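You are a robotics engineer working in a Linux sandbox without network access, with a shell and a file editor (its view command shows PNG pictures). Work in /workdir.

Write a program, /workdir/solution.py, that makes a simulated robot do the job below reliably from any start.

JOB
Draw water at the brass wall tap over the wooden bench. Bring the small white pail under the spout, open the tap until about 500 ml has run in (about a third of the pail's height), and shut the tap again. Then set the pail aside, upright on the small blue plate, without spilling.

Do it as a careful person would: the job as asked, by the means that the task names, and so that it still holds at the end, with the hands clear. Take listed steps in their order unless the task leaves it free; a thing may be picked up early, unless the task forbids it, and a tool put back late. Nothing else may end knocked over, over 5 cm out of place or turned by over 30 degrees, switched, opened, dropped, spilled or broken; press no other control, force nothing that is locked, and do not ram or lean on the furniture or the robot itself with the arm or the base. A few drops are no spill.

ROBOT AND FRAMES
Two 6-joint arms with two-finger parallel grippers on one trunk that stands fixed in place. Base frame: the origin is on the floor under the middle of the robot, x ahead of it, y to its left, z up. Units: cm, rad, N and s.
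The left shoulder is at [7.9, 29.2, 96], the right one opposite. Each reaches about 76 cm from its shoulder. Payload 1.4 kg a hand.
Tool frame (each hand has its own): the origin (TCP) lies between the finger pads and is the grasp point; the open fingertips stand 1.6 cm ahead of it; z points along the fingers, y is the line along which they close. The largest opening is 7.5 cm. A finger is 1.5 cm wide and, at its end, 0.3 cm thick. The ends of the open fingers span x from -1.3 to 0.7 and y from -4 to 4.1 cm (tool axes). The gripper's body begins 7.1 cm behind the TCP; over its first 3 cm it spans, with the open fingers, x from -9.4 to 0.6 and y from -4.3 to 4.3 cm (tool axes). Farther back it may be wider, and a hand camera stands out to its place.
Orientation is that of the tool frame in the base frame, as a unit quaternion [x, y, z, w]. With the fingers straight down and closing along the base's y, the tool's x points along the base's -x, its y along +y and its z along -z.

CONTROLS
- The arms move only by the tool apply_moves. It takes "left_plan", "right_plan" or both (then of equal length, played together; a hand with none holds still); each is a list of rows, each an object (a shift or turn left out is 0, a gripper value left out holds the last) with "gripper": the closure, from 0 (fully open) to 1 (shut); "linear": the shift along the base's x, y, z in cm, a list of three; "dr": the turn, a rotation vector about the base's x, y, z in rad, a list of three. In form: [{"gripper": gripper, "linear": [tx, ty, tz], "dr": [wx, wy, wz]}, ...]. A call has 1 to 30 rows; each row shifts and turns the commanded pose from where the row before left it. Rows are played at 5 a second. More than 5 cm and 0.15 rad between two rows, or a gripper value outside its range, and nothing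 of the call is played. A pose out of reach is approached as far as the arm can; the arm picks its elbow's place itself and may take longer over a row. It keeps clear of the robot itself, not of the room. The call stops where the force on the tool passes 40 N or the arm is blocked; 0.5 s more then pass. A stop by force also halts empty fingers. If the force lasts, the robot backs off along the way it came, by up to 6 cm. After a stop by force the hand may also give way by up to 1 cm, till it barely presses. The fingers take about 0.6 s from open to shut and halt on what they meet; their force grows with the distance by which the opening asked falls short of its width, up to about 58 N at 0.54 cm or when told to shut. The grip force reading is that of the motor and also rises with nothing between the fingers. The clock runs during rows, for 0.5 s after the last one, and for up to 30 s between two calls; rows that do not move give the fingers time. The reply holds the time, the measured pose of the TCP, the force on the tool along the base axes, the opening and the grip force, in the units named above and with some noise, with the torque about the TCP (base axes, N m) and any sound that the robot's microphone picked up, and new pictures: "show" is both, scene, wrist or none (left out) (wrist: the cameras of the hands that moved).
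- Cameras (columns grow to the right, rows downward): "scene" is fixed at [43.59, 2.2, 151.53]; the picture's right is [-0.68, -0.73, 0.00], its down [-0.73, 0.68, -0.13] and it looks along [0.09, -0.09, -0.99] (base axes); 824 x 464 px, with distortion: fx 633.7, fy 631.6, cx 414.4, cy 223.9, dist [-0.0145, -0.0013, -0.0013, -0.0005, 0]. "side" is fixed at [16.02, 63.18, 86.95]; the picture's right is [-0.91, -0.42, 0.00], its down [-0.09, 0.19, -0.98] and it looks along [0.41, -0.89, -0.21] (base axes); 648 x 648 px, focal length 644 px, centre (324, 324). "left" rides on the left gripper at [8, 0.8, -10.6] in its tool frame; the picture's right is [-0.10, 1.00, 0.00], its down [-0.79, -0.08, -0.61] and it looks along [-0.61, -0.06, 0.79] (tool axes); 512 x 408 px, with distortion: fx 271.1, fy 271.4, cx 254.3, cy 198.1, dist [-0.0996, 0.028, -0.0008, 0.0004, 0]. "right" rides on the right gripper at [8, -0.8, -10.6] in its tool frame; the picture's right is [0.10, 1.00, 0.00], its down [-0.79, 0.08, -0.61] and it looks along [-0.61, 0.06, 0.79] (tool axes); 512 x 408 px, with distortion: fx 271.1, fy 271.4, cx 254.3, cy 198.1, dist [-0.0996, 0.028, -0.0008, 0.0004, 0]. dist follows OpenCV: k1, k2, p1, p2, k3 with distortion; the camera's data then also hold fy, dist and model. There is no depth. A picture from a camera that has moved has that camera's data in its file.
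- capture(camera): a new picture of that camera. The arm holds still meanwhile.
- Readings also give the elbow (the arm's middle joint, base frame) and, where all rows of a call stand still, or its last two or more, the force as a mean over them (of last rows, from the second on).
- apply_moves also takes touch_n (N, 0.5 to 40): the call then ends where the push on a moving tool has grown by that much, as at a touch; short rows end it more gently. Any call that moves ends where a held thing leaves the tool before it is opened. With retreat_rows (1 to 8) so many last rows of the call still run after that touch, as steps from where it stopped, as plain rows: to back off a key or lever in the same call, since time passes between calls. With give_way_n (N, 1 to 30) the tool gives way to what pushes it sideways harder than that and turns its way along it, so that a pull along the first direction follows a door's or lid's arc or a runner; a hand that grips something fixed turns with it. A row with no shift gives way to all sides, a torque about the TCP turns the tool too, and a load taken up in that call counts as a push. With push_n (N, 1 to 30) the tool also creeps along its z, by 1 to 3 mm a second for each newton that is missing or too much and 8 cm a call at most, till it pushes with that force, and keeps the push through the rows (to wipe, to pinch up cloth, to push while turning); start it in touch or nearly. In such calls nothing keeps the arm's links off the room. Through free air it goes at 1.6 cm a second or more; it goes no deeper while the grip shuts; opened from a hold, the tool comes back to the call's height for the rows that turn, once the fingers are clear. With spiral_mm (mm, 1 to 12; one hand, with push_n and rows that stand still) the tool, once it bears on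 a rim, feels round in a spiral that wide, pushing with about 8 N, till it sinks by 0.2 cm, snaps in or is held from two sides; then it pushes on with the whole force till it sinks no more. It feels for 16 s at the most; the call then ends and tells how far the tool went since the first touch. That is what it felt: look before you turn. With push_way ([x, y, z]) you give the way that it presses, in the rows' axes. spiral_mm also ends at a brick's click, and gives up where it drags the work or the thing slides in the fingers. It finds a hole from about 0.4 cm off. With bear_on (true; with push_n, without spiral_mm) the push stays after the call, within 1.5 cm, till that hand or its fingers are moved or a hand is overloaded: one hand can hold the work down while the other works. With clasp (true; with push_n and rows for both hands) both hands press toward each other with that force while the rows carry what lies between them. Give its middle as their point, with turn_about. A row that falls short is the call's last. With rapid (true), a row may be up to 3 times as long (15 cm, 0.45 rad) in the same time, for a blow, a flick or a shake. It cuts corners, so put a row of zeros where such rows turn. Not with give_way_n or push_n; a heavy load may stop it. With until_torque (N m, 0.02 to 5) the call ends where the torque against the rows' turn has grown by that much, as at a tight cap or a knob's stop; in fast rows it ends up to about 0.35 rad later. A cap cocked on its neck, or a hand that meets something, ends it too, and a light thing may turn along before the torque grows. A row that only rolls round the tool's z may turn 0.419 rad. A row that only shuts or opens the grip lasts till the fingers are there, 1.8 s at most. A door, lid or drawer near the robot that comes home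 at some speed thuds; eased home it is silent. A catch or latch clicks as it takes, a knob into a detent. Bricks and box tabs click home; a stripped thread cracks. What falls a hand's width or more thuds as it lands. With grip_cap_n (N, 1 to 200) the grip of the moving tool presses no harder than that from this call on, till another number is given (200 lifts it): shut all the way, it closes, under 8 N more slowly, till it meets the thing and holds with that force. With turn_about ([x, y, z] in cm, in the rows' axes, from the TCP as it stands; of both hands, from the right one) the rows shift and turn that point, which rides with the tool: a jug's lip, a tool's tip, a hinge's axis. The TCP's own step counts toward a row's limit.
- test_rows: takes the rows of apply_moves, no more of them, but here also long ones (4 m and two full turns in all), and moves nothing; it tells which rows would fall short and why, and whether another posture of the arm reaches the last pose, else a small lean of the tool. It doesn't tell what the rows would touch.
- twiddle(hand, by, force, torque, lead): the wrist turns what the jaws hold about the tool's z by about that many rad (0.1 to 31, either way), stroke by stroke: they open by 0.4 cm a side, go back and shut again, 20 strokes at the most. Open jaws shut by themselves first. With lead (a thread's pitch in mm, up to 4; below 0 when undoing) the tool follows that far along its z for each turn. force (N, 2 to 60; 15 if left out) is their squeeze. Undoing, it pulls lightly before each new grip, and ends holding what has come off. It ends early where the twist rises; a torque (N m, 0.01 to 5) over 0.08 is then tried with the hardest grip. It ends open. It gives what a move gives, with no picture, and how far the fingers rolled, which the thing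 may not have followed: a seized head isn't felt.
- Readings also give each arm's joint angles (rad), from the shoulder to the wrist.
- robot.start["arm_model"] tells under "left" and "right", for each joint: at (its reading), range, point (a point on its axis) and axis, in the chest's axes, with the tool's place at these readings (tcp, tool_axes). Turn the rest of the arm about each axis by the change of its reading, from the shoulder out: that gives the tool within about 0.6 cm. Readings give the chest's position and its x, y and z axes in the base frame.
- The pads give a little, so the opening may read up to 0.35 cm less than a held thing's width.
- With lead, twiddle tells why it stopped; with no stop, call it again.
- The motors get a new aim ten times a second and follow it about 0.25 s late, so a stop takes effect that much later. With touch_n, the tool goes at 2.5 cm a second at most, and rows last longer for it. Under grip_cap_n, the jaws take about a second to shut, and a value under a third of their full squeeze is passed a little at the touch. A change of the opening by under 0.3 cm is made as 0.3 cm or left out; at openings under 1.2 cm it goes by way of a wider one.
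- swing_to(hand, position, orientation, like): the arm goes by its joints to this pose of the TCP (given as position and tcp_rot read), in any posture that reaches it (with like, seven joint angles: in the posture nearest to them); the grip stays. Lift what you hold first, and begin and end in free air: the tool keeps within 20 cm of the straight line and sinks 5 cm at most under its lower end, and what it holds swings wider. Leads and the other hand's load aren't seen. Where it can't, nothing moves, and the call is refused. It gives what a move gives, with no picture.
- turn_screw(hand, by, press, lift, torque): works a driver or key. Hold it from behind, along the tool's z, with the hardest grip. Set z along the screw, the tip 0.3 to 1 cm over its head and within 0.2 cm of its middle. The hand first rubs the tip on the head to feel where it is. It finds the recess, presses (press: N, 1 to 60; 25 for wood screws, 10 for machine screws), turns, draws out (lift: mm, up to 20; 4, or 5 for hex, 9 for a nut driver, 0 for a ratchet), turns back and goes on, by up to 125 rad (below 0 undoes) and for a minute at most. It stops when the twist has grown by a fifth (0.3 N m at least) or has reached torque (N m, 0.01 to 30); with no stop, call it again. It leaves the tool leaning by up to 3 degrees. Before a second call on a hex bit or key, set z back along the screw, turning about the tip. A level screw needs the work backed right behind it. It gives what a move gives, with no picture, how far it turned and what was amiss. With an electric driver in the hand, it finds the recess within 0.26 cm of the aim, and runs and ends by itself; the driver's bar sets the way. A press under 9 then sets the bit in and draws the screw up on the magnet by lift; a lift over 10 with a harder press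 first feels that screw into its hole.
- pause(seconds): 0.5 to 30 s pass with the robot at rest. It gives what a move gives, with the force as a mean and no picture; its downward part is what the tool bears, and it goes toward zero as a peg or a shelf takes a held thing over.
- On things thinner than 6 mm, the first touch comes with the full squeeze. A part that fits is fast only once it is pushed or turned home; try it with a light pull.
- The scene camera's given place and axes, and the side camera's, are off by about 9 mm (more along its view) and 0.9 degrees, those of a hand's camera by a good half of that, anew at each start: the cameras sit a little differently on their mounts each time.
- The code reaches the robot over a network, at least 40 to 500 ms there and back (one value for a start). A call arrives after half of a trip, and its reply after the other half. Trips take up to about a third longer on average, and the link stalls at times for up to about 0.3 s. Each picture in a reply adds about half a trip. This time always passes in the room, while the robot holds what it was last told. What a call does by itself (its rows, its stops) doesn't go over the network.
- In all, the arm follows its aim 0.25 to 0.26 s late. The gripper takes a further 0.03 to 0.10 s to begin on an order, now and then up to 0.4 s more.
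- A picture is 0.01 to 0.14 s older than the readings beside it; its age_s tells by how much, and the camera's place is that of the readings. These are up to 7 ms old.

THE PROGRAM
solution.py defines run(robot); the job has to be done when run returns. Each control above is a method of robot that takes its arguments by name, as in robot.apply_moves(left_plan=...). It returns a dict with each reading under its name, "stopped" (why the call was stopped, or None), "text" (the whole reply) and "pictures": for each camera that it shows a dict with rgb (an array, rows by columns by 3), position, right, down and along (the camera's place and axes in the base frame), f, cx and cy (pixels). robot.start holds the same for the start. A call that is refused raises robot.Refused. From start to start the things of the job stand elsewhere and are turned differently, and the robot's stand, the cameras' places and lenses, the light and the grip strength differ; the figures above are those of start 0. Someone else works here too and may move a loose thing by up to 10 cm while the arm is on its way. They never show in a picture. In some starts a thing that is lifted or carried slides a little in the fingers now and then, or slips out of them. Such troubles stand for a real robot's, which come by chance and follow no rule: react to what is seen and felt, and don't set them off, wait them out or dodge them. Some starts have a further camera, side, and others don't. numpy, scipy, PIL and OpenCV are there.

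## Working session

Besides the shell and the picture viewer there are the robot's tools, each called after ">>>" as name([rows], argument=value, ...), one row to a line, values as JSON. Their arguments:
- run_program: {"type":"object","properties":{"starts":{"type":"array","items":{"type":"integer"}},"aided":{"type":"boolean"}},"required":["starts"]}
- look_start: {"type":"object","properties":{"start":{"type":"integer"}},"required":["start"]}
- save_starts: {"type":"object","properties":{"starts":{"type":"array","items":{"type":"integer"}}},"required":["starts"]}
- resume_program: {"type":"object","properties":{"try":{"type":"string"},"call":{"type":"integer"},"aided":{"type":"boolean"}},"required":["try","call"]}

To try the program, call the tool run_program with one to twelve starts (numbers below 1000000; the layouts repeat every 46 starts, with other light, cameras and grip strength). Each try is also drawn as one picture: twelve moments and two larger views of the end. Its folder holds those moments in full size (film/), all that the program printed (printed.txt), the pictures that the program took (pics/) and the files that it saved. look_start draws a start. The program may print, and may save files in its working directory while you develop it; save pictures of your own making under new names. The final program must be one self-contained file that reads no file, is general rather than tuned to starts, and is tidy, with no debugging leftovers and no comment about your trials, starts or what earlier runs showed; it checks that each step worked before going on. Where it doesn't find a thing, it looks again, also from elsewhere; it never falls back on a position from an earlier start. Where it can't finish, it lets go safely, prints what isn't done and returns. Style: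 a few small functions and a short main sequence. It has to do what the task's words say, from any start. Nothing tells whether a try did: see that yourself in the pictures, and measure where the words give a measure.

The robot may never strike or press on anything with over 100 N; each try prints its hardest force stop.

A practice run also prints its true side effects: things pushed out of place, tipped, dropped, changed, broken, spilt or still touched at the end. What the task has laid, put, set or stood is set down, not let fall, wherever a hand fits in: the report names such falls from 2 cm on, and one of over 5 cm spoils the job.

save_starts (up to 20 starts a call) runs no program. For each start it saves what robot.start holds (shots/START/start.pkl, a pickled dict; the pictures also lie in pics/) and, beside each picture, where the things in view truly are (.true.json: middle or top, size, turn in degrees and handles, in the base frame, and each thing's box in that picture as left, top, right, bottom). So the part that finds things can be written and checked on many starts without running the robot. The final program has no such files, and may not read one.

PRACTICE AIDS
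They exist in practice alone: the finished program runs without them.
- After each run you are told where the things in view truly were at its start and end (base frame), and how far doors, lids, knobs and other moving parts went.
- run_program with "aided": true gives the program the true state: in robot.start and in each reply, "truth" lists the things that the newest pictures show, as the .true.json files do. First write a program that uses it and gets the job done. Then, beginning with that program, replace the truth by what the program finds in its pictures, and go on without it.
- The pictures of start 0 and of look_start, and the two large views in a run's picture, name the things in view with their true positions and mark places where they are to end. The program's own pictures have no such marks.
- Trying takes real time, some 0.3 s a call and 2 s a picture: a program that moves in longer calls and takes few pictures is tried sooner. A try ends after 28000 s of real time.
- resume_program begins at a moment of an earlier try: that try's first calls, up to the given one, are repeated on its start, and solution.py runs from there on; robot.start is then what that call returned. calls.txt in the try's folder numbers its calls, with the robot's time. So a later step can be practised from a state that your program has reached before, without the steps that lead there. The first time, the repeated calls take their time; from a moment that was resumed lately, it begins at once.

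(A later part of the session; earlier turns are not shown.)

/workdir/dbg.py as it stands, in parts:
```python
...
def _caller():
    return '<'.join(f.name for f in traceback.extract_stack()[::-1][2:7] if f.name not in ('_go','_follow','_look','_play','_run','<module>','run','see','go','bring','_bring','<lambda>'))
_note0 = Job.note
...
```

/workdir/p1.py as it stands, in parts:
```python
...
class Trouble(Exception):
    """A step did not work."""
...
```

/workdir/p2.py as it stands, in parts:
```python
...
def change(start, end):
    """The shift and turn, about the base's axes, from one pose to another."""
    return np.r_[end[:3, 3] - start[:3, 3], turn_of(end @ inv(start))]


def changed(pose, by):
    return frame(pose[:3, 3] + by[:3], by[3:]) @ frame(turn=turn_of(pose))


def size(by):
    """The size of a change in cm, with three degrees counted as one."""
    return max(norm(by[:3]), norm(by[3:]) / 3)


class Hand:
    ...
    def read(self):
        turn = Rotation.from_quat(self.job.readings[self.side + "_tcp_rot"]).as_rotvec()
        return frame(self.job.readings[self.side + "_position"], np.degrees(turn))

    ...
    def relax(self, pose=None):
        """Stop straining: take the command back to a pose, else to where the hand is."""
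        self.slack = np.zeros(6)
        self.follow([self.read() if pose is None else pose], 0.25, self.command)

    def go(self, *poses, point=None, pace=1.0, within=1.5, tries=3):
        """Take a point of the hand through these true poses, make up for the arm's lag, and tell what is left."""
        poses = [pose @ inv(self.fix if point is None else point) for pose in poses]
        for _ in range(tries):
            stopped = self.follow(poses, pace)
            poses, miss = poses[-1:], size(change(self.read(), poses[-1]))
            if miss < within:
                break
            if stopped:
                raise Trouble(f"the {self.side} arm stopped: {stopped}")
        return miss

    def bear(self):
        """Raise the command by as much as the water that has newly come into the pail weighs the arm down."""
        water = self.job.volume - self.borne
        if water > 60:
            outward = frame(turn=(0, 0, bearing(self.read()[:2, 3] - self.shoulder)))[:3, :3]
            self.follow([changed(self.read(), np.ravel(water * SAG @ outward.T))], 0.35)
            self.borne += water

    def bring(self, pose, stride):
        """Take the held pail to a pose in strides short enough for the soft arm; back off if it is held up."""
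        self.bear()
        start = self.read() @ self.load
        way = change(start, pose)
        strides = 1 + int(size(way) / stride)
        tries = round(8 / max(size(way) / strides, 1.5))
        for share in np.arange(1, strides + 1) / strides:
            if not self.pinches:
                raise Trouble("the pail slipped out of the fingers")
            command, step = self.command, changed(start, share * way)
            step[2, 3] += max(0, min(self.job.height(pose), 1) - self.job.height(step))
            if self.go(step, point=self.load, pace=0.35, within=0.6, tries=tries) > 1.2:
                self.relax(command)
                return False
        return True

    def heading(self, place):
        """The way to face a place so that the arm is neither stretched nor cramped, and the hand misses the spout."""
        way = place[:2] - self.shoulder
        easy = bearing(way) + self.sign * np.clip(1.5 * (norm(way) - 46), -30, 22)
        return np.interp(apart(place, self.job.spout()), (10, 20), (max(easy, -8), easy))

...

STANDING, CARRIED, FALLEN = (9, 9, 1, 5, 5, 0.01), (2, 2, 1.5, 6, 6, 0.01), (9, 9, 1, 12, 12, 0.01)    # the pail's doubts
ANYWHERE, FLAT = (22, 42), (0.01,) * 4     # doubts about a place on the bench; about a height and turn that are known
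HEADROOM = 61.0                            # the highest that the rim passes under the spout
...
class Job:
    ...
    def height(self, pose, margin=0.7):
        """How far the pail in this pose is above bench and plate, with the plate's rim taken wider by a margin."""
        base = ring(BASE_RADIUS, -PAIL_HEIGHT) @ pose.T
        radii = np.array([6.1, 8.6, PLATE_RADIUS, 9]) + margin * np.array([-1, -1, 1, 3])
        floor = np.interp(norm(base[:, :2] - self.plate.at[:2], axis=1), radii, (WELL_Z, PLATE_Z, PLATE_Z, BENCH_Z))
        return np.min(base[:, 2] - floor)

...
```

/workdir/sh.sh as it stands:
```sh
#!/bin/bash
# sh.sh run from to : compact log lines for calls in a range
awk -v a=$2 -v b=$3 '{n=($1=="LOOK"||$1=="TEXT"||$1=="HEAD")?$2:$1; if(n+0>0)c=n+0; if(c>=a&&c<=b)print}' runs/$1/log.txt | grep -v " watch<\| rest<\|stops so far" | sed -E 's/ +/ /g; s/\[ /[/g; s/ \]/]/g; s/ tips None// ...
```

```bash
cd /workdir; cat p1.py p2.py dbg.py > solution.py; n=$(grep -m1 -o "FAULT [0-9]*" runs/049_start43/log.txt | cut -d' ' -f2); echo $n; ./sh.sh 049_start43 $((n-1)) $((n+34)) 215
```

```text
152
 151 l t261.6 hold<carry to [56.01 8.95 59.65] err [0.41 -0.37 0.51] [-0.6 -0.8 -0.1] F [3.9, -3.1, -10.0] w 0.92 el 1.333 ht 4/42 lag [3.3 -1.8 4.2 -4.6 -6.6 0.7] 
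LEVEL FAULT 152 lean 12 off 13.2 width 0.92 -> 0.0
 153 l t265.5 hold<carry to [56.01 8.95 59.65] err [2.53 -1.62 3.07] [-3.8 -5. 0.4] F [1.7, -0.3, -2.7] w 0.0 el 1.33 ht 1/47 lag [0.8 -0.2 1.2 -0.8 -1.6 0.4] 
 154 l t267.3 hold<carry to [56.01 8.95 59.65] err [1.33 -0.7 2.06] [-1.8 -2.6 0.1] F [0.2, -0.1, 1.5] w 0.0 el 1.347 ht 2/44 lag [-0.6 0.5 -0.9 1. 1. 0.2] 
 155 l t268.9 hold<carry to [56.01 8.95 59.65] err [-0.36 0.22 -0.47] [0.3 0.8 0.1] F [-5.9, 3.5, 3.6] w 0.0 el 1.337 ht 5/41 lag [-0.2 0.3 -0.4 0.7 0.3 0.1] 
 156 l t270.0 hold<carry to [56.01 8.95 59.65] err [-0.08 0.16 -0.28] [0.2 0.4 0.] F [1.3, -0.7, -0.9] w 0.0 el 1.332 ht 5/41 lag [-0.1 0.1 -0.1 0.5 -0.1 0.] 
Setback: the pail slipped out of the fingers.
 157 l grip 4.5 -> 4.53 0.0
 158 l t273.6 let_go<secure<work to [52.04 9. 67.9] err [-0.11 -0.02 -0.8] [-0.3 0.4 -0.6] F [3.7, -1.3, -3.1] w 4.53 el 1.677 ht 5/41 lag [-0.1 -0.2 0.6 -0. -0.3 0.3] 
 159 l grip 7.5 -> 7.5 0.1
LOOK 161 right t279.3 locate<work {'tap': 0.93, 'plate': 0.82, 'pail': 0.88} fix [-0.6 -1.26 0.15] [-3.57 1.09 -1.8]
 head -0.0 (true -0.0) plate [45.69 12.14] true [44.9, 12.3, 46.2] pail [55. 0.52 52.8] lean 9.4 true [54.4, 0.2, 53.1] 12
 163 l grip 6 -> 6.0 0.1
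 164 l t290.5 approach<take<fetch<wo to [52.76 4.97 71.44] err [0.4 0.11 0.94] [-0.8 -0.9 0.1] F [-10.2, 6.0, 2.8] w 6.0 el 1.173 ht -5/24 lag [-0.3 0.1 -0.5 0.3 0.3 -0.2] 
 165 l t291.5 approach<take<fetch<wo to [52.76 4.97 71.44] err [-0.08 -0.05 -0.15] [-0. 0.3 -0.1] F [-5.8, 4.2, 2.6] w 6.0 el 1.15 ht -3/23 lag [-0.3 0.1 -0.4 0.3 0. -0.] 
LOOK 166 left t292.2 approach<take<fetch<work {'tap': 0.69, 'plate': 0.0, 'pail': 0.89} fix [0.44 -0.9 0.33] [-0.28 -0.77 2.55]
 head -0.0 (true -0.0) pail [54.74 0.15 53.09] lean 11.3 true [54.4, 0.2, 53.1] 12
 167 l t298.2 approach<take<fetch<wo to [52.92 5.28 65.73] err [-0.17 -0.22 0.1] [0.1 -0.5 0.1] F [-3.7, 2.4, 2.4] w 6.0 el 1.016 ht -2/21 lag [-0.1 0.3 -0.5 0.2 0.5 -0.2] 
LOOK 168 left t299.0 approach<take<fetch<work {'tap': 0.28, 'plate': 0.0, 'pail': 0.82} fix [0.42 -0.97 0.27] [-0.19 -0.77 2.28]
 pail [54.64 0.28 53.1] lean 11.2 true [54.4, 0.2, 53.1] 12
 TEXT 169 stopped in row 13 (left hand): the force on the tool passed its limit at 42 N (the readings are from after the stop); the commanded pose is now the measured one ['stopped in row 13 (left hand): the force o
 169 l t307.3 take<fetch<work to [58.15 5.11 57.83] err [-0.63 0.02 0.84] [-0.4 1.7 -0.3] F [-2.5, 1.0, 2.1] w 6.0 el 1.279 ht -7/48 lag [0. 0. 0. 0. 0. -0.] slack 0.4
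Setback: the left arm stopped: stopped in row 13 (left hand): the force on the tool passed its limit at 42 N (the readings are from after the stop); the commanded pose is now the measured one.
 170 l grip 4.5 -> 4.5 0.0
 171 l t310.6 let_go<secure<work to [53.02 5.63 66.6] err [-0.31 0.67 -1.21] [0.8 1.1 -0.4] F [3.7, -1.3, -3.7] w 4.5 el 1.703 ht -7/47 lag [0.2 -0.5 0.9 -0.7 -0.8 0.1] 
 172 l grip 7.5 -> 7.5 0.1
LOOK 175 right t319.8 locate<work {'tap': 0.93, 'plate': 0.86, 'pail': 0.81} fix [-0.38 -1.49 0.15] [-3.47 1.25 -1.85]
 head -0.0 (true -0.0) plate [45.58 12.03] true [44.9, 12.3, 46.2] pail [55. 0.52 52.82] lean 9.5 true [54.4, 0.2, 53.1] 12
 177 l grip 6 -> 6.0 0.1
 178 l t330.8 approach<take<fetch<wo to [53.3 5.69 71.25] err [0.11 0.06 0.58] [-0.4 -0.7 -0.3] F [-4.5, 3.5, 1.3] w 6.0 el 1.136 ht -6/23 lag [-0.1 -0. -0.4 0.2 0.4 0.3] 
LOOK 179 left t331.5 approach<take<fetch<work {'tap': 0.61, 'plate': 0.0, 'pail': 0.85} fix [0.47 -0.92 0.44] [-0.47 -0.39 2.67]
 head -0.0 (true -0.0) pail [54.73 0.04 53.11] lean 11.2 true [54.4, 0.2, 53.1] 12
 180 l t337.8 approach<take<fetch<wo to [52.92 5.25 65.64] err [0.09 0.18 -0.05] [0.1 0.1 0.1] F [-12.4, 7.2, 4.4] w 6.0 el 0.99 ht -2/20 lag [-0.2 -0.2 -0.4 0.1 0.4 0.3] 
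LOOK 181 left t338.6 approach<take<fetch<work {'tap': 0.22, 'plate': 0.0, 'pail': 0.81} fix [0.49 -0.87 0.27] [-0.26 -0.36 2.95]
 pail [54.5 0.25 53.22] lean 11.6 true [54.4, 0.2, 53.1] 12
 TEXT 182 stopped in row 13 (left hand): the force on the tool passed its limit at 44 N (the readings are from after the stop); the commanded pose is now the measured one ['stopped in row 13 (left hand): the force o
 182 l t346.4 take<fetch<work to [58.01 4.98 57.9] err [-0.59 0.01 0.7] [-0.4 1.6 0.7] F [-2.4, 1.0, 1.0] w 6.0 el 1.276 ht -6/48 lag [0. 0. 0. 0. 0. 0.] slack 0.3
Setback: the left arm stopped: stopped in row 13 (left hand): the force on the tool passed its limit at 44 N (the readings are from after the stop); the commanded pose is now the measured one.
 183 l grip 4.5 -> 4.5 0.0
 184 l t349.8 let_go<secure<work to [52.96 5.4 66.59] err [-0.37 0.44 -1.11] [0.8 0.9 0.1] F [2.8, -1.4, -3.9] w 4.5 el 1.696 ht -6/48 lag [0.2 -0.4 0.8 -0.7 -0.5 0.3] 
 185 l grip 7.5 -> 7.5 0.0
```

View /workdir/runs/049_start43/film.png

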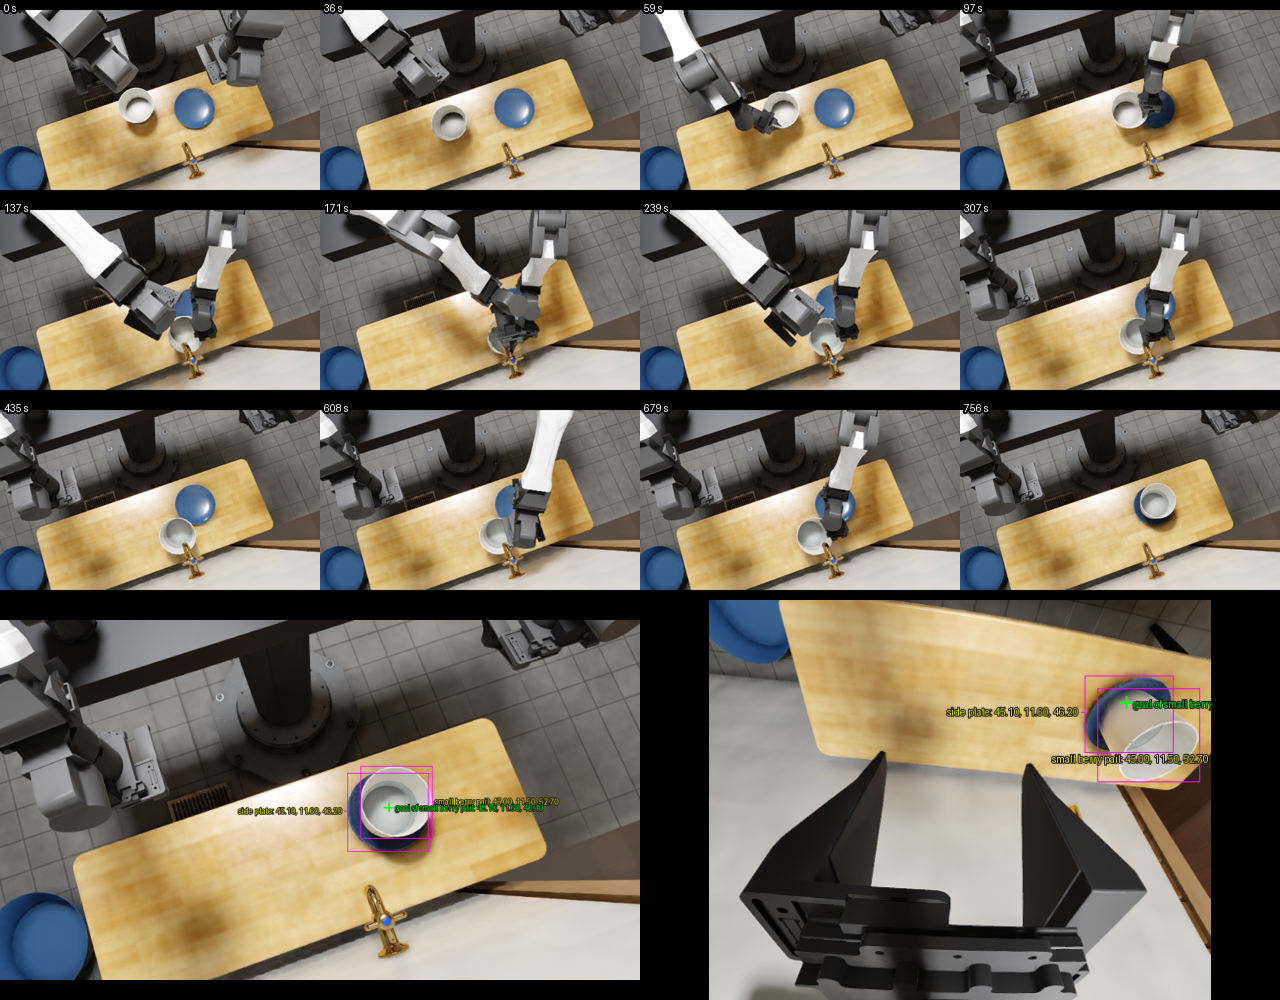

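```bash
cd /workdir && for r in 049_start15 049_start3; do n=$(grep -m1 -o "TEXT [0-9]* stopped in row [0-9]* (left hand): the held thing left" runs/$r/log.txt | cut -d' ' -f2); echo "== $r $n"; ./sh.sh $r $((n-13)) $n 205; done
```

```text
== 049_start15 148
 136 l grip 6 -> 5.97 0.0
 137 l t270.9 approach<take<fetch<wo to [52.62 14.59 68.79] err [0.36 0.07 0.62] [0.1 -0.3 0.3] F [-4.7, 1.9, 4.2] w 5.97 el 1.74 ht -24/34 lag [0.2 -0.2 0. -1.1 -1.3 -0.4] 
LOOK 138 left t271.9 approach<take<fetch<work {'tap': 0.3, 'plate': 0.0, 'pail': 0.85} fix [0.11 1.98 -0.53] [3.22 0.81 -1.46] tips [-0.08 0.14 0.71]
 pail [53.97 9.56 51.35] lean 1.1 true [54.0, 9.0, 52.0] 0
 139 l t278.5 approach<take<fetch<wo to [52.8 13.71 63.65] err [0.06 -0.33 0.07] [-0.7 -0.5 -0.2] F [-4.4, 2.0, 3.4] w 5.97 el 1.588 ht -24/31 lag [0.1 0.1 -0.1 -0.4 -0.7 -0.2] 
LOOK 140 left t279.5 approach<take<fetch<work {'tap': 0.09, 'plate': 0.17, 'pail': 0.86} fix [0.12 1.97 -0.37] [3.14 0.71 -1.72] tips [-0.08 0.15 0.72]
 pail [54.23 9.14 51.28] lean 0.5 true [54.0, 9.0, 52.0] 0
 141 l t288.0 take<fetch<work to [57.06 14.1 56.39] err [-0.21 0.11 -0.15] [0.5 1.1 -0.] F [-2.5, 0.5, 4.8] w 5.97 el 1.578 ht -16/59 lag [0.3 -0. 0.1 -0.7 -1.9 -0.2] 
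 142 l grip 0 -> 3.32 51.8
 143 l grip 5 -> 5.02 0.2
 144 l t292.0 take<fetch<work to [57.03 14.18 57.09] err [-0.7 0.23 -1.19] [0.3 1.1 0.] F [1.8, 0.0, -4.9] w 5.02 el 1.593 ht -16/59 lag [0.8 -0.2 1.2 -0.6 -2.1 -0.4] 
 145 l t293.4 take<fetch<work to [57.03 14.18 57.09] err [0.07 -0.01 -0.06] [0.1 -0. -0.1] F [1.2, -0.6, -4.8] w 5.02 el 1.595 ht -16/60 lag [0.7 -0.2 1.3 -0.7 -2.1 -0.3] 
 146 l grip 0 -> 1.16 51.4
 147 l t297.0 bear<take<fetch to [59.1 13.45 60.63] err [-2.41 1.04 -3.28] [3. 5.4 0.3] F [2.4, -0.5, -8.2] w 1.12 el 1.63 ht -16/60 lag [3.1 -1.1 4.4 -4. -7.3 -0.] 
 TEXT 148 stopped in row 5 (left hand): the held thing left the tool; the commanded pose is now the measured one ['stopped in row 5 (left hand): the held thing left the tool; the commanded pose is now the 
 148 l t299.4 take<fetch to [56.91 14.27 61.38] err [2.19 -0.82 2.43] [-2.4 -4.6 0.4] F [-0.7, 0.6, -0.2] w 0.0 el 1.714 ht -16/65 lag [-2.4 1. -6.5 3.1 4.4 -0.3] slack 3.8
Setback: the left arm stopped: stopped in row 5 (left hand): the held thing left the tool; the commanded pose is now the measured one.
== 049_start3 206
LOOK 193 left t412.1 approach<take<fetch<work {'tap': 0.63, 'plate': 0.08, 'pail': 0.85} fix [0.83 -1.7 0.47] [-1.81 -1.57 -3.27]
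 head 0.0 (true -0.0) pail [56.7 8.72 53.41] lean 15.5 true [56.3, 8.7, 53.4] 16
 194 l t420.7 take<fetch<work to [60.09 13.96 55.87] err [0.28 -0.22 0.23] [-0. 0.1 -0.1] F [-4.4, 2.0, 3.9] w 5.96 el 1.197 ht -15/43 lag [-0.3 0.1 -0.8 0.3 -0.2 0.4] 
 195 l grip 0 -> 1.18 56.1
 196 l t424.4 bear<take<fetch to [62.42 13.17 59.57] err [-2.29 0.89 -3.35] [1.7 3.7 0.6] F [4.3, -1.1, -8.0] w 1.18 el 1.257 ht -13/45 lag [2. -0.8 2.6 -2.1 -3.5 -0.1] 
 197 l t426.8 take<fetch to [60.25 14.43 58.93] err [-1.14 0.49 -1.18] [0.8 2.9 -0.3] F [7.2, -1.8, -13.1] w 1.18 el 1.361 ht -3/44 lag [3.1 -1.3 3.8 -2.7 -6.5 -0.3] 
 198 l t429.3 take<fetch to [60.25 14.43 58.93] err [-0.92 0.43 -1.03] [1.4 1.8 -0.1] F [3.6, -1.9, -9.7] w 1.18 el 1.365 ht -2/45 lag [3.9 -1.6 4.6 -3.9 -7.8 -0.2] slack 0.3
 199 l t431.8 take<fetch to [60.25 14.43 58.93] err [-0.44 0.31 -0.66] [1.1 0.9 -0.3] F [3.8, -0.9, -10.0] w 1.18 el 1.36 ht -3/46 lag [3.6 -1.6 4.4 -4.1 -7.3 0.1] slack 1.5
 200 l t434.9 take<fetch to [60.28 14.66 61.39] err [0.12 -0.14 -0.44] [-1.3 1.3 -1.6] F [4.0, -2.0, -10.2] w 1.18 el 1.408 ht 2/49 lag [3.1 -1.3 3.7 -4. -6.8 0.4] slack 2.7
 201 l t437.6 take<fetch to [60.28 14.66 61.39] err [0.03 -0.16 0.07] [0.9 -0.5 -0.1] F [3.0, -1.2, -9.8] w 1.18 el 1.426 ht 5/51 lag [3.6 -1.4 4.8 -4. -8.1 0.2] slack 1.4
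 202 l t440.6 carry<serve to [59.35 14.33 61.18] err [0.1 -0.11 0.16] [0.7 -0. 0.8] F [3.8, -1.3, -10.0] w 1.18 el 1.529 ht -0/53 lag [3.7 -1.4 4.9 -4.9 -8.5 0.2] slack 1.0
 203 l t443.9 carry<serve to [58.4 14.08 60.95] err [0.15 0.08 0.12] [-0.3 0.4 0.9] F [1.6, -1.2, -7.9] w 0.99 el 1.614 ht -7/55 lag [3.6 -1.5 5. -5.1 -8.8 -0.] slack 0.8
 204 l t446.5 carry<serve to [57.18 13.73 61.24] err [-0.01 0.09 -0.21] [-0.6 0.4 0.6] F [2.9, -1.1, -10.3] w 0.99 el 1.688 ht -11/56 lag [3.7 -1.6 5.3 -5. -9.1 -0.4] slack 0.7
 205 l t449.2 carry<serve to [55.8 13.28 61.42] err [0.15 0.02 0.05] [-0.4 0.3 -0.2] F [2.3, -0.6, -9.0] w 0.99 el 1.763 ht -15/57 lag [3.5 -1.6 5.1 -5.1 -8.8 -0.2] slack 0.8
 TEXT 206 stopped in row 7 (left hand): the held thing left the tool; the commanded pose is now the measured one ['stopped in row 7 (left hand): the held thing left the tool; the commanded pose is now the 
 206 l t451.2 carry<serve to [54.5 12.38 61.44] err [3.4 -1.42 4.94] [-5.6 -8.2 0.1] F [-0.7, -0.6, -1.7] w 0.0 el 1.801 ht -21/67 lag [-1.9 2.3 -4.9 5.1 8.6 4.4] slack 4.5
Setback: the left arm stopped: stopped in row 7 (left hand): the held thing left the tool; the commanded pose is now the measured one.
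```

```bash
cd /workdir && ./sh.sh 049_start3 215 256 205
```

```text
 215 l grip 6 -> 6.01 0.1
 216 l t480.7 approach<take<fetch<wo to [58.8 17.64 69.19] err [0.34 0.45 0.68] [0.8 -0.8 0.2] F [-12.2, 2.6, 3.0] w 6.01 el 0.848 ht -26/18 lag [-2.2 2.1 -5.5 5.7 9.6 0.6] 
LOOK 217 left t481.8 approach<take<fetch<work {'tap': 0.81, 'plate': 0.0, 'pail': 0.93} fix [0.67 -1.91 0.35] [-1.54 -2. -2.64] tips [0.1 0.69 0.23]
 head 0.0 (true -0.0) pail [57.42 9.04 53.09] lean 13.0 true [57.0, 9.3, 53.2] 14
 218 l t488.6 approach<take<fetch<wo to [56.81 15.14 64.21] err [0.04 0.05 -0.11] [-0. 0.4 0.2] F [-3.0, 1.1, 2.3] w 6.01 el 0.817 ht -37/16 lag [-2.2 2. -5.4 6.3 8.8 -0.1] 
LOOK 219 left t489.7 approach<take<fetch<work {'tap': 0.69, 'plate': 0.0, 'pail': 0.89} fix [0.75 -2.01 0.22] [-1.84 -2.29 -2.42]
 head 0.0 (true -0.0) pail [57.6 8.99 53.04] lean 13.0 true [57.0, 9.3, 53.2] 14
 220 l t498.4 take<fetch<work to [60.77 14.61 55.81] err [0.09 -0.09 0.14] [-0.2 -0.2 -0.6] F [-4.6, 2.0, 5.1] w 6.01 el 1.211 ht -15/45 lag [-0.1 0.1 -0.1 0.2 0.2 0.6] 
 221 l grip 0 -> 0.97 56.3
 222 l t502.0 bear<take<fetch to [63.09 13.65 59.64] err [-2.28 0.9 -3.16] [1.7 4.2 0.9] F [5.0, -1.6, -7.0] w 0.97 el 1.26 ht -15/46 lag [2. -0.5 2.9 -1.2 -3.8 0.3] 
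 223 l t504.3 take<fetch to [60.81 14.87 59.29] err [-1. 0.4 -1.24] [0.4 2. -0.5] F [5.2, -1.5, -10.9] w 0.97 el 1.368 ht -6/46 lag [3. -0.9 4.1 -1.5 -5.9 0.2] 
 224 l t506.9 take<fetch to [60.81 14.87 59.29] err [-0.93 0.43 -1.06] [1.4 1.9 -0.4] F [0.8, -0.2, -7.1] w 0.97 el 1.367 ht -5/46 lag [3.8 -1.3 4.9 -2.8 -7.4 0.5] slack 0.3
 225 l t509.4 take<fetch to [60.81 14.87 59.29] err [-0.81 0.41 -0.93] [1.8 1.8 -0.1] F [-0.2, 0.1, -5.4] w 0.97 el 1.36 ht -4/46 lag [3.8 -1.4 4.9 -3.8 -7.7 0.5] slack 1.6
 226 l t512.1 relax<take<fetch to [62.81 14.04 59.34] err [-2.37 1.04 -2.59] [3.5 4.4 -0.2] F [-5.9, 0.5, 3.0] w 0.97 el 1.288 ht -13/45 lag [2.4 -1. 2.6 -3.5 -4.4 0.2] 
LEVEL held up 226 take<fetch<work
 227 l t514.0 carry<serve to [59.41 15.07 58.86] err [-0.37 0.2 -1.33] [-1. 1.2 0.5] F [3.8, 0.1, -8.5] w 0.97 el 1.461 ht -13/50 lag [2.7 -1.2 3.9 -2.6 -5.5 -0.6] 
 228 l t515.5 carry<serve to [59.41 15.07 58.86] err [-0.77 0.14 -1.03] [0.7 1.5 -0.8] F [1.9, -0.6, -9.9] w 0.97 el 1.485 ht -13/49 lag [3.5 -1.4 4.9 -3.4 -7. 0.] 
 229 l t517.8 carry<serve to [59.41 15.07 58.86] err [-0.85 0.21 -0.9] [1.4 1.7 -0.5] F [3.2, -0.6, -9.4] w 0.97 el 1.491 ht -12/49 lag [3.8 -1.4 5. -4.2 -7.6 0.4] slack 1.0
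 230 l t520.5 relax<carry<serve to [62.81 14.04 59.34] err [-2.42 1.01 -2.56] [3.3 4.3 -0.5] F [-9.4, 2.7, 4.5] w 0.97 el 1.29 ht -13/45 lag [2.4 -1. 2.6 -3.3 -4.3 0.5] 
LEVEL held up 230 carry<serve<work
Setback: the pail was held up on its way.
 231 l t522.4 carry<serve to [59.35 15.04 58.87] err [-0.36 0.15 -1.3] [-0.7 1.2 0.5] F [5.7, 0.0, -9.6] w 0.97 el 1.464 ht -13/50 lag [2.8 -1.2 3.9 -2.7 -5.5 -0.3] 
 232 l t523.9 carry<serve to [59.35 15.04 58.87] err [-0.77 0.2 -1.01] [0.8 1.5 -0.6] F [4.6, -1.2, -10.8] w 0.97 el 1.491 ht -13/49 lag [3.6 -1.4 4.9 -3.5 -6.9 0.2] 
 233 l t526.2 carry<serve to [59.35 15.04 58.87] err [-0.79 0.27 -0.92] [1.3 1.8 -0.3] F [1.9, -0.6, -9.6] w 0.97 el 1.491 ht -12/49 lag [3.8 -1.4 5. -4.2 -7.7 0.3] slack 1.0
 234 l t528.7 relax<carry<serve to [62.81 14.04 59.34] err [-2.4 0.92 -2.49] [3.5 4.1 -0.7] F [-5.2, 0.9, -0.2] w 0.97 el 1.293 ht -13/46 lag [2.4 -0.9 2.5 -3.5 -4.1 0.7] 
LEVEL held up 234 carry<serve<work
Setback: the pail was held up on its way.
 235 l t530.8 carry<serve to [59.36 14.96 58.91] err [-0.35 0.22 -1.36] [-1. 1.3 0.4] F [6.3, -0.2, -9.8] w 0.97 el 1.463 ht -14/50 lag [2.8 -1.1 3.8 -2.5 -5.4 -0.1] 
 236 l t532.3 carry<serve to [59.36 14.96 58.91] err [-0.82 0.24 -1.04] [0.7 1.7 -0.3] F [6.2, -0.8, -13.8] w 0.97 el 1.491 ht -13/49 lag [3.6 -1.4 4.9 -3.3 -7.1 0.] 
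 237 l t534.6 carry<serve to [59.36 14.96 58.91] err [-0.8 0.31 -0.91] [1.5 1.8 -0.4] F [2.5, -1.1, -10.5] w 0.97 el 1.492 ht -12/49 lag [3.8 -1.5 5. -4.3 -7.6 0.4] slack 1.1
 238 l t537.2 relax<carry<serve to [62.81 14.04 59.34] err [-2.35 0.91 -2.53] [3.5 4.2 -0.5] F [-4.0, 1.2, 1.5] w 0.97 el 1.288 ht -13/45 lag [2.3 -0.9 2.5 -3.5 -4.2 0.5] 
LEVEL held up 238 carry<serve<work
Setback: the pail was held up on its way.
 239 l t539.0 carry<serve to [59.42 14.95 58.89] err [-0.35 0.22 -1.36] [-1.2 1.3 0.3] F [3.8, -0.1, -7.8] w 0.97 el 1.459 ht -14/50 lag [2.7 -1.1 3.9 -2.5 -5.4 -0.1] 
 240 l t540.5 carry<serve to [59.42 14.95 58.89] err [-0.84 0.29 -1.01] [0.7 1.6 -0.2] F [4.4, -0.7, -12.7] w 0.97 el 1.491 ht -13/49 lag [3.5 -1.4 4.9 -3.2 -7. -0.] 
 241 l t543.0 carry<serve to [59.42 14.95 58.89] err [-0.84 0.26 -0.96] [1.2 1.7 -0.4] F [1.5, -0.2, -9.4] w 0.97 el 1.489 ht -12/49 lag [3.8 -1.4 5. -3.9 -7.5 0.4] slack 1.0
 242 l t545.6 relax<carry<serve to [62.81 14.04 59.34] err [-2.37 0.86 -2.5] [3.6 4.2 -0.6] F [-4.3, 0.8, 1.0] w 0.97 el 1.286 ht -13/45 lag [2.4 -0.9 2.5 -3.6 -4.2 0.6] 
LEVEL held up 242 carry<serve<work
Setback: the pail was held up on its way.
 243 l t547.5 carry<serve to [59.4 14.9 58.9] err [-0.41 0.31 -1.43] [-1.2 1.8 0.6] F [0.3, 0.3, -7.1] w 0.97 el 1.457 ht -14/49 lag [2.8 -1.2 3.9 -2.5 -5.9 -0.3] 
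 244 l t549.1 carry<serve to [59.4 14.9 58.9] err [-0.82 0.19 -0.99] [0.8 1.4 -0.6] F [4.9, -0.3, -10.4] w 0.97 el 1.491 ht -13/49 lag [3.6 -1.4 4.9 -3.4 -7.2 0.2] 
 245 l t551.5 carry<serve to [59.4 14.9 58.9] err [-0.84 0.26 -0.94] [1.2 1.4 -0.2] F [4.6, -0.4, -10.2] w 0.97 el 1.492 ht -12/49 lag [3.8 -1.4 5.1 -4. -7.5 0.3] slack 1.0
 246 l t554.0 relax<carry<serve to [62.81 14.04 59.34] err [-2.44 1.08 -2.59] [3.8 4.6 -0.5] F [-7.0, 1.1, 2.0] w 0.85 el 1.286 ht -13/45 lag [2.4 -1.1 2.6 -3.8 -4.6 0.5] 
LEVEL held up 246 carry<serve<work
Setback: the pail was held up on its way.
 247 l t556.2 carry<serve to [59.31 15.08 59.33] err [-0.67 0.35 -1.87] [-0.7 2.2 0.3] F [3.9, 0.7, -10.1] w 0.85 el 1.473 ht -14/49 lag [3.1 -1.4 4.5 -3.2 -6.7 -0.1] 
 248 l t558.7 carry<serve to [59.31 15.08 59.33] err [-1.1 0.29 -1.31] [1.6 1.9 -0.6] F [-0.6, -0.3, -5.7] w 0.85 el 1.508 ht -12/48 lag [3.7 -1.5 4.9 -4.4 -7.4 0.3] slack 1.1
 249 l t561.2 carry<serve to [59.31 15.08 59.33] err [-0.68 0.24 -0.77] [1.2 1.3 -0.4] F [1.8, 0.5, -7.4] w 0.85 el 1.508 ht -12/49 lag [3.4 -1.4 4.5 -4.2 -7. 0.4] slack 2.6
 250 l t564.3 carry<serve to [58.21 15.02 61.49] err [0.13 0.07 -0.72] [0.2 2.3 0.1] F [-0.2, -0.7, -6.5] w 0.85 el 1.632 ht -13/54 lag [3.6 -1.5 4.9 -4.7 -7.9 0.4] slack 2.7
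 251 l t567.2 carry<serve to [58.21 15.02 61.49] err [-0. -0.05 -0.13] [0.1 0.1 -0.1] F [0.6, 0.0, -10.5] w 0.85 el 1.67 ht -13/56 lag [3.4 -1.4 5.1 -4.6 -8.1 0.1] slack 2.7
 252 l t569.9 carry<serve to [56.79 14.49 61.43] err [0.2 0.17 0.28] [-0.4 -0.7 0.] F [1.8, -0.9, -7.8] w 0.85 el 1.74 ht -16/57 lag [3.2 -1.6 5.1 -4.6 -8. 0.] slack 2.5
 253 l t572.7 carry<serve to [55.36 14. 61.49] err [0.34 -0.16 0.55] [-0.6 -0.9 0.1] F [0.6, 0.8, -8.0] w 0.85 el 1.799 ht -18/57 lag [3. -1.4 4.8 -4.5 -7.4 -0.1] slack 2.2
 254 l t575.3 carry<serve to [55.36 14. 61.49] err [0.2 -0.18 0.5] [-0.5 -0.7 -0.1] F [-0.9, 0.3, -5.5] w 0.85 el 1.801 ht -18/57 lag [3.2 -1.4 4.8 -4.6 -7.5 0.1] slack 1.6
 255 l t578.0 carry<serve to [54.14 12.78 61.74] err [0.13 0.08 0.12] [-0.5 -0. 0.5] F [1.8, -0.7, -10.2] w 0.85 el 1.836 ht -23/57 lag [3.3 -1.6 5.2 -5. -7.9 -0.4] slack 1.0
 256 l t580.7 carry<serve to [52.7 11.7 61.49] err [0.34 0.02 0.34] [-0.6 -0.4 0.2] F [3.5, -1.5, -9.3] w 0.85 el 1.868 ht -27/57 lag [3.1 -1.7 4.9 -5.2 -7.2 -0.6] slack 0.9
```

```bash
cd /workdir && cp p1.py p1_v49.py && cp p2.py p2_v49.py && python - <<'E'
def sub(s, a, b, n=1):
    assert s.count(a) == n, (s.count(a), a)
    return s.replace(a, b)
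p2 = open('p2.py').read()
p2 = sub(p2, """            if miss < within:
                break
            if stopped:
                raise Trouble(f"the {self.side} arm stopped: {stopped}")
""", """            if stopped and miss > 2 * within:
                raise Trouble(f"the {self.side} arm {stopped}")
            if stopped or miss < within:
                break
""")
a = p2.index("    def bring(self, pose, stride):"); b = p2.index("    def heading(self")
p2 = p2[:a] + '''    def nudge(self, pose):
        """Move the held pail a short way, pushing on as far as friction can ask for; back off if it is held up."""
        command, miss, pushed = self.command, np.inf, 0
        while miss > 0.6 and pushed < 6.4:
            if not self.pinches:
                raise Trouble("the pail slipped out of the fingers")
            miss = self.go(pose, point=self.load, pace=0.35, within=0.3, tries=1)
            pushed += max(miss, 1.3)
        if miss > 1.2:
            self.relax(command)
        return miss <= 1.2

    def bring(self, pose, stride):
        """Take the held pail to a pose in strides short enough for the soft arm, and tell whether it got there."""
        self.bear()
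        start = self.read() @ self.load
        way = change(start, pose)
        for share in np.linspace(0, 1, 2 + int(size(way) / stride))[1:]:
            step = changed(start, share * way)
            step[2, 3] += max(0, min(self.job.height(pose), 1) - self.job.height(step))
            if not self.nudge(step):
                return False
        return True

''' + p2[b:]
p2 = sub(p2, """STANDING, CARRIED, FALLEN = (9, 9, 1, 5, 5, 0.01), (2, 2, 1.5, 6, 6, 0.01), (9, 9, 1, 12, 12, 0.01)    # the pail's doubts
""", """STANDING = (9, 9, 1, 5, 5, 0.01)           # doubts about the pail's state
CARRIED = (2, 2, 1.5, 6, 6, 0.01)
FALLEN = (9, 9, 1, 12, 12, 0.01)
""")
open('p2.py', 'w').write(p2)
d = open('dbg.py').read()
d = sub(d, "'go','bring',", "'go','nudge','bring',")
open('dbg.py', 'w').write(d)
E
cat p1.py p2.py dbg.py > solution.py; python -c "import solution"; cat p1.py p2.py | awk 'length>120{print NR": "length": "$0}'
```

```text
(no output)
```

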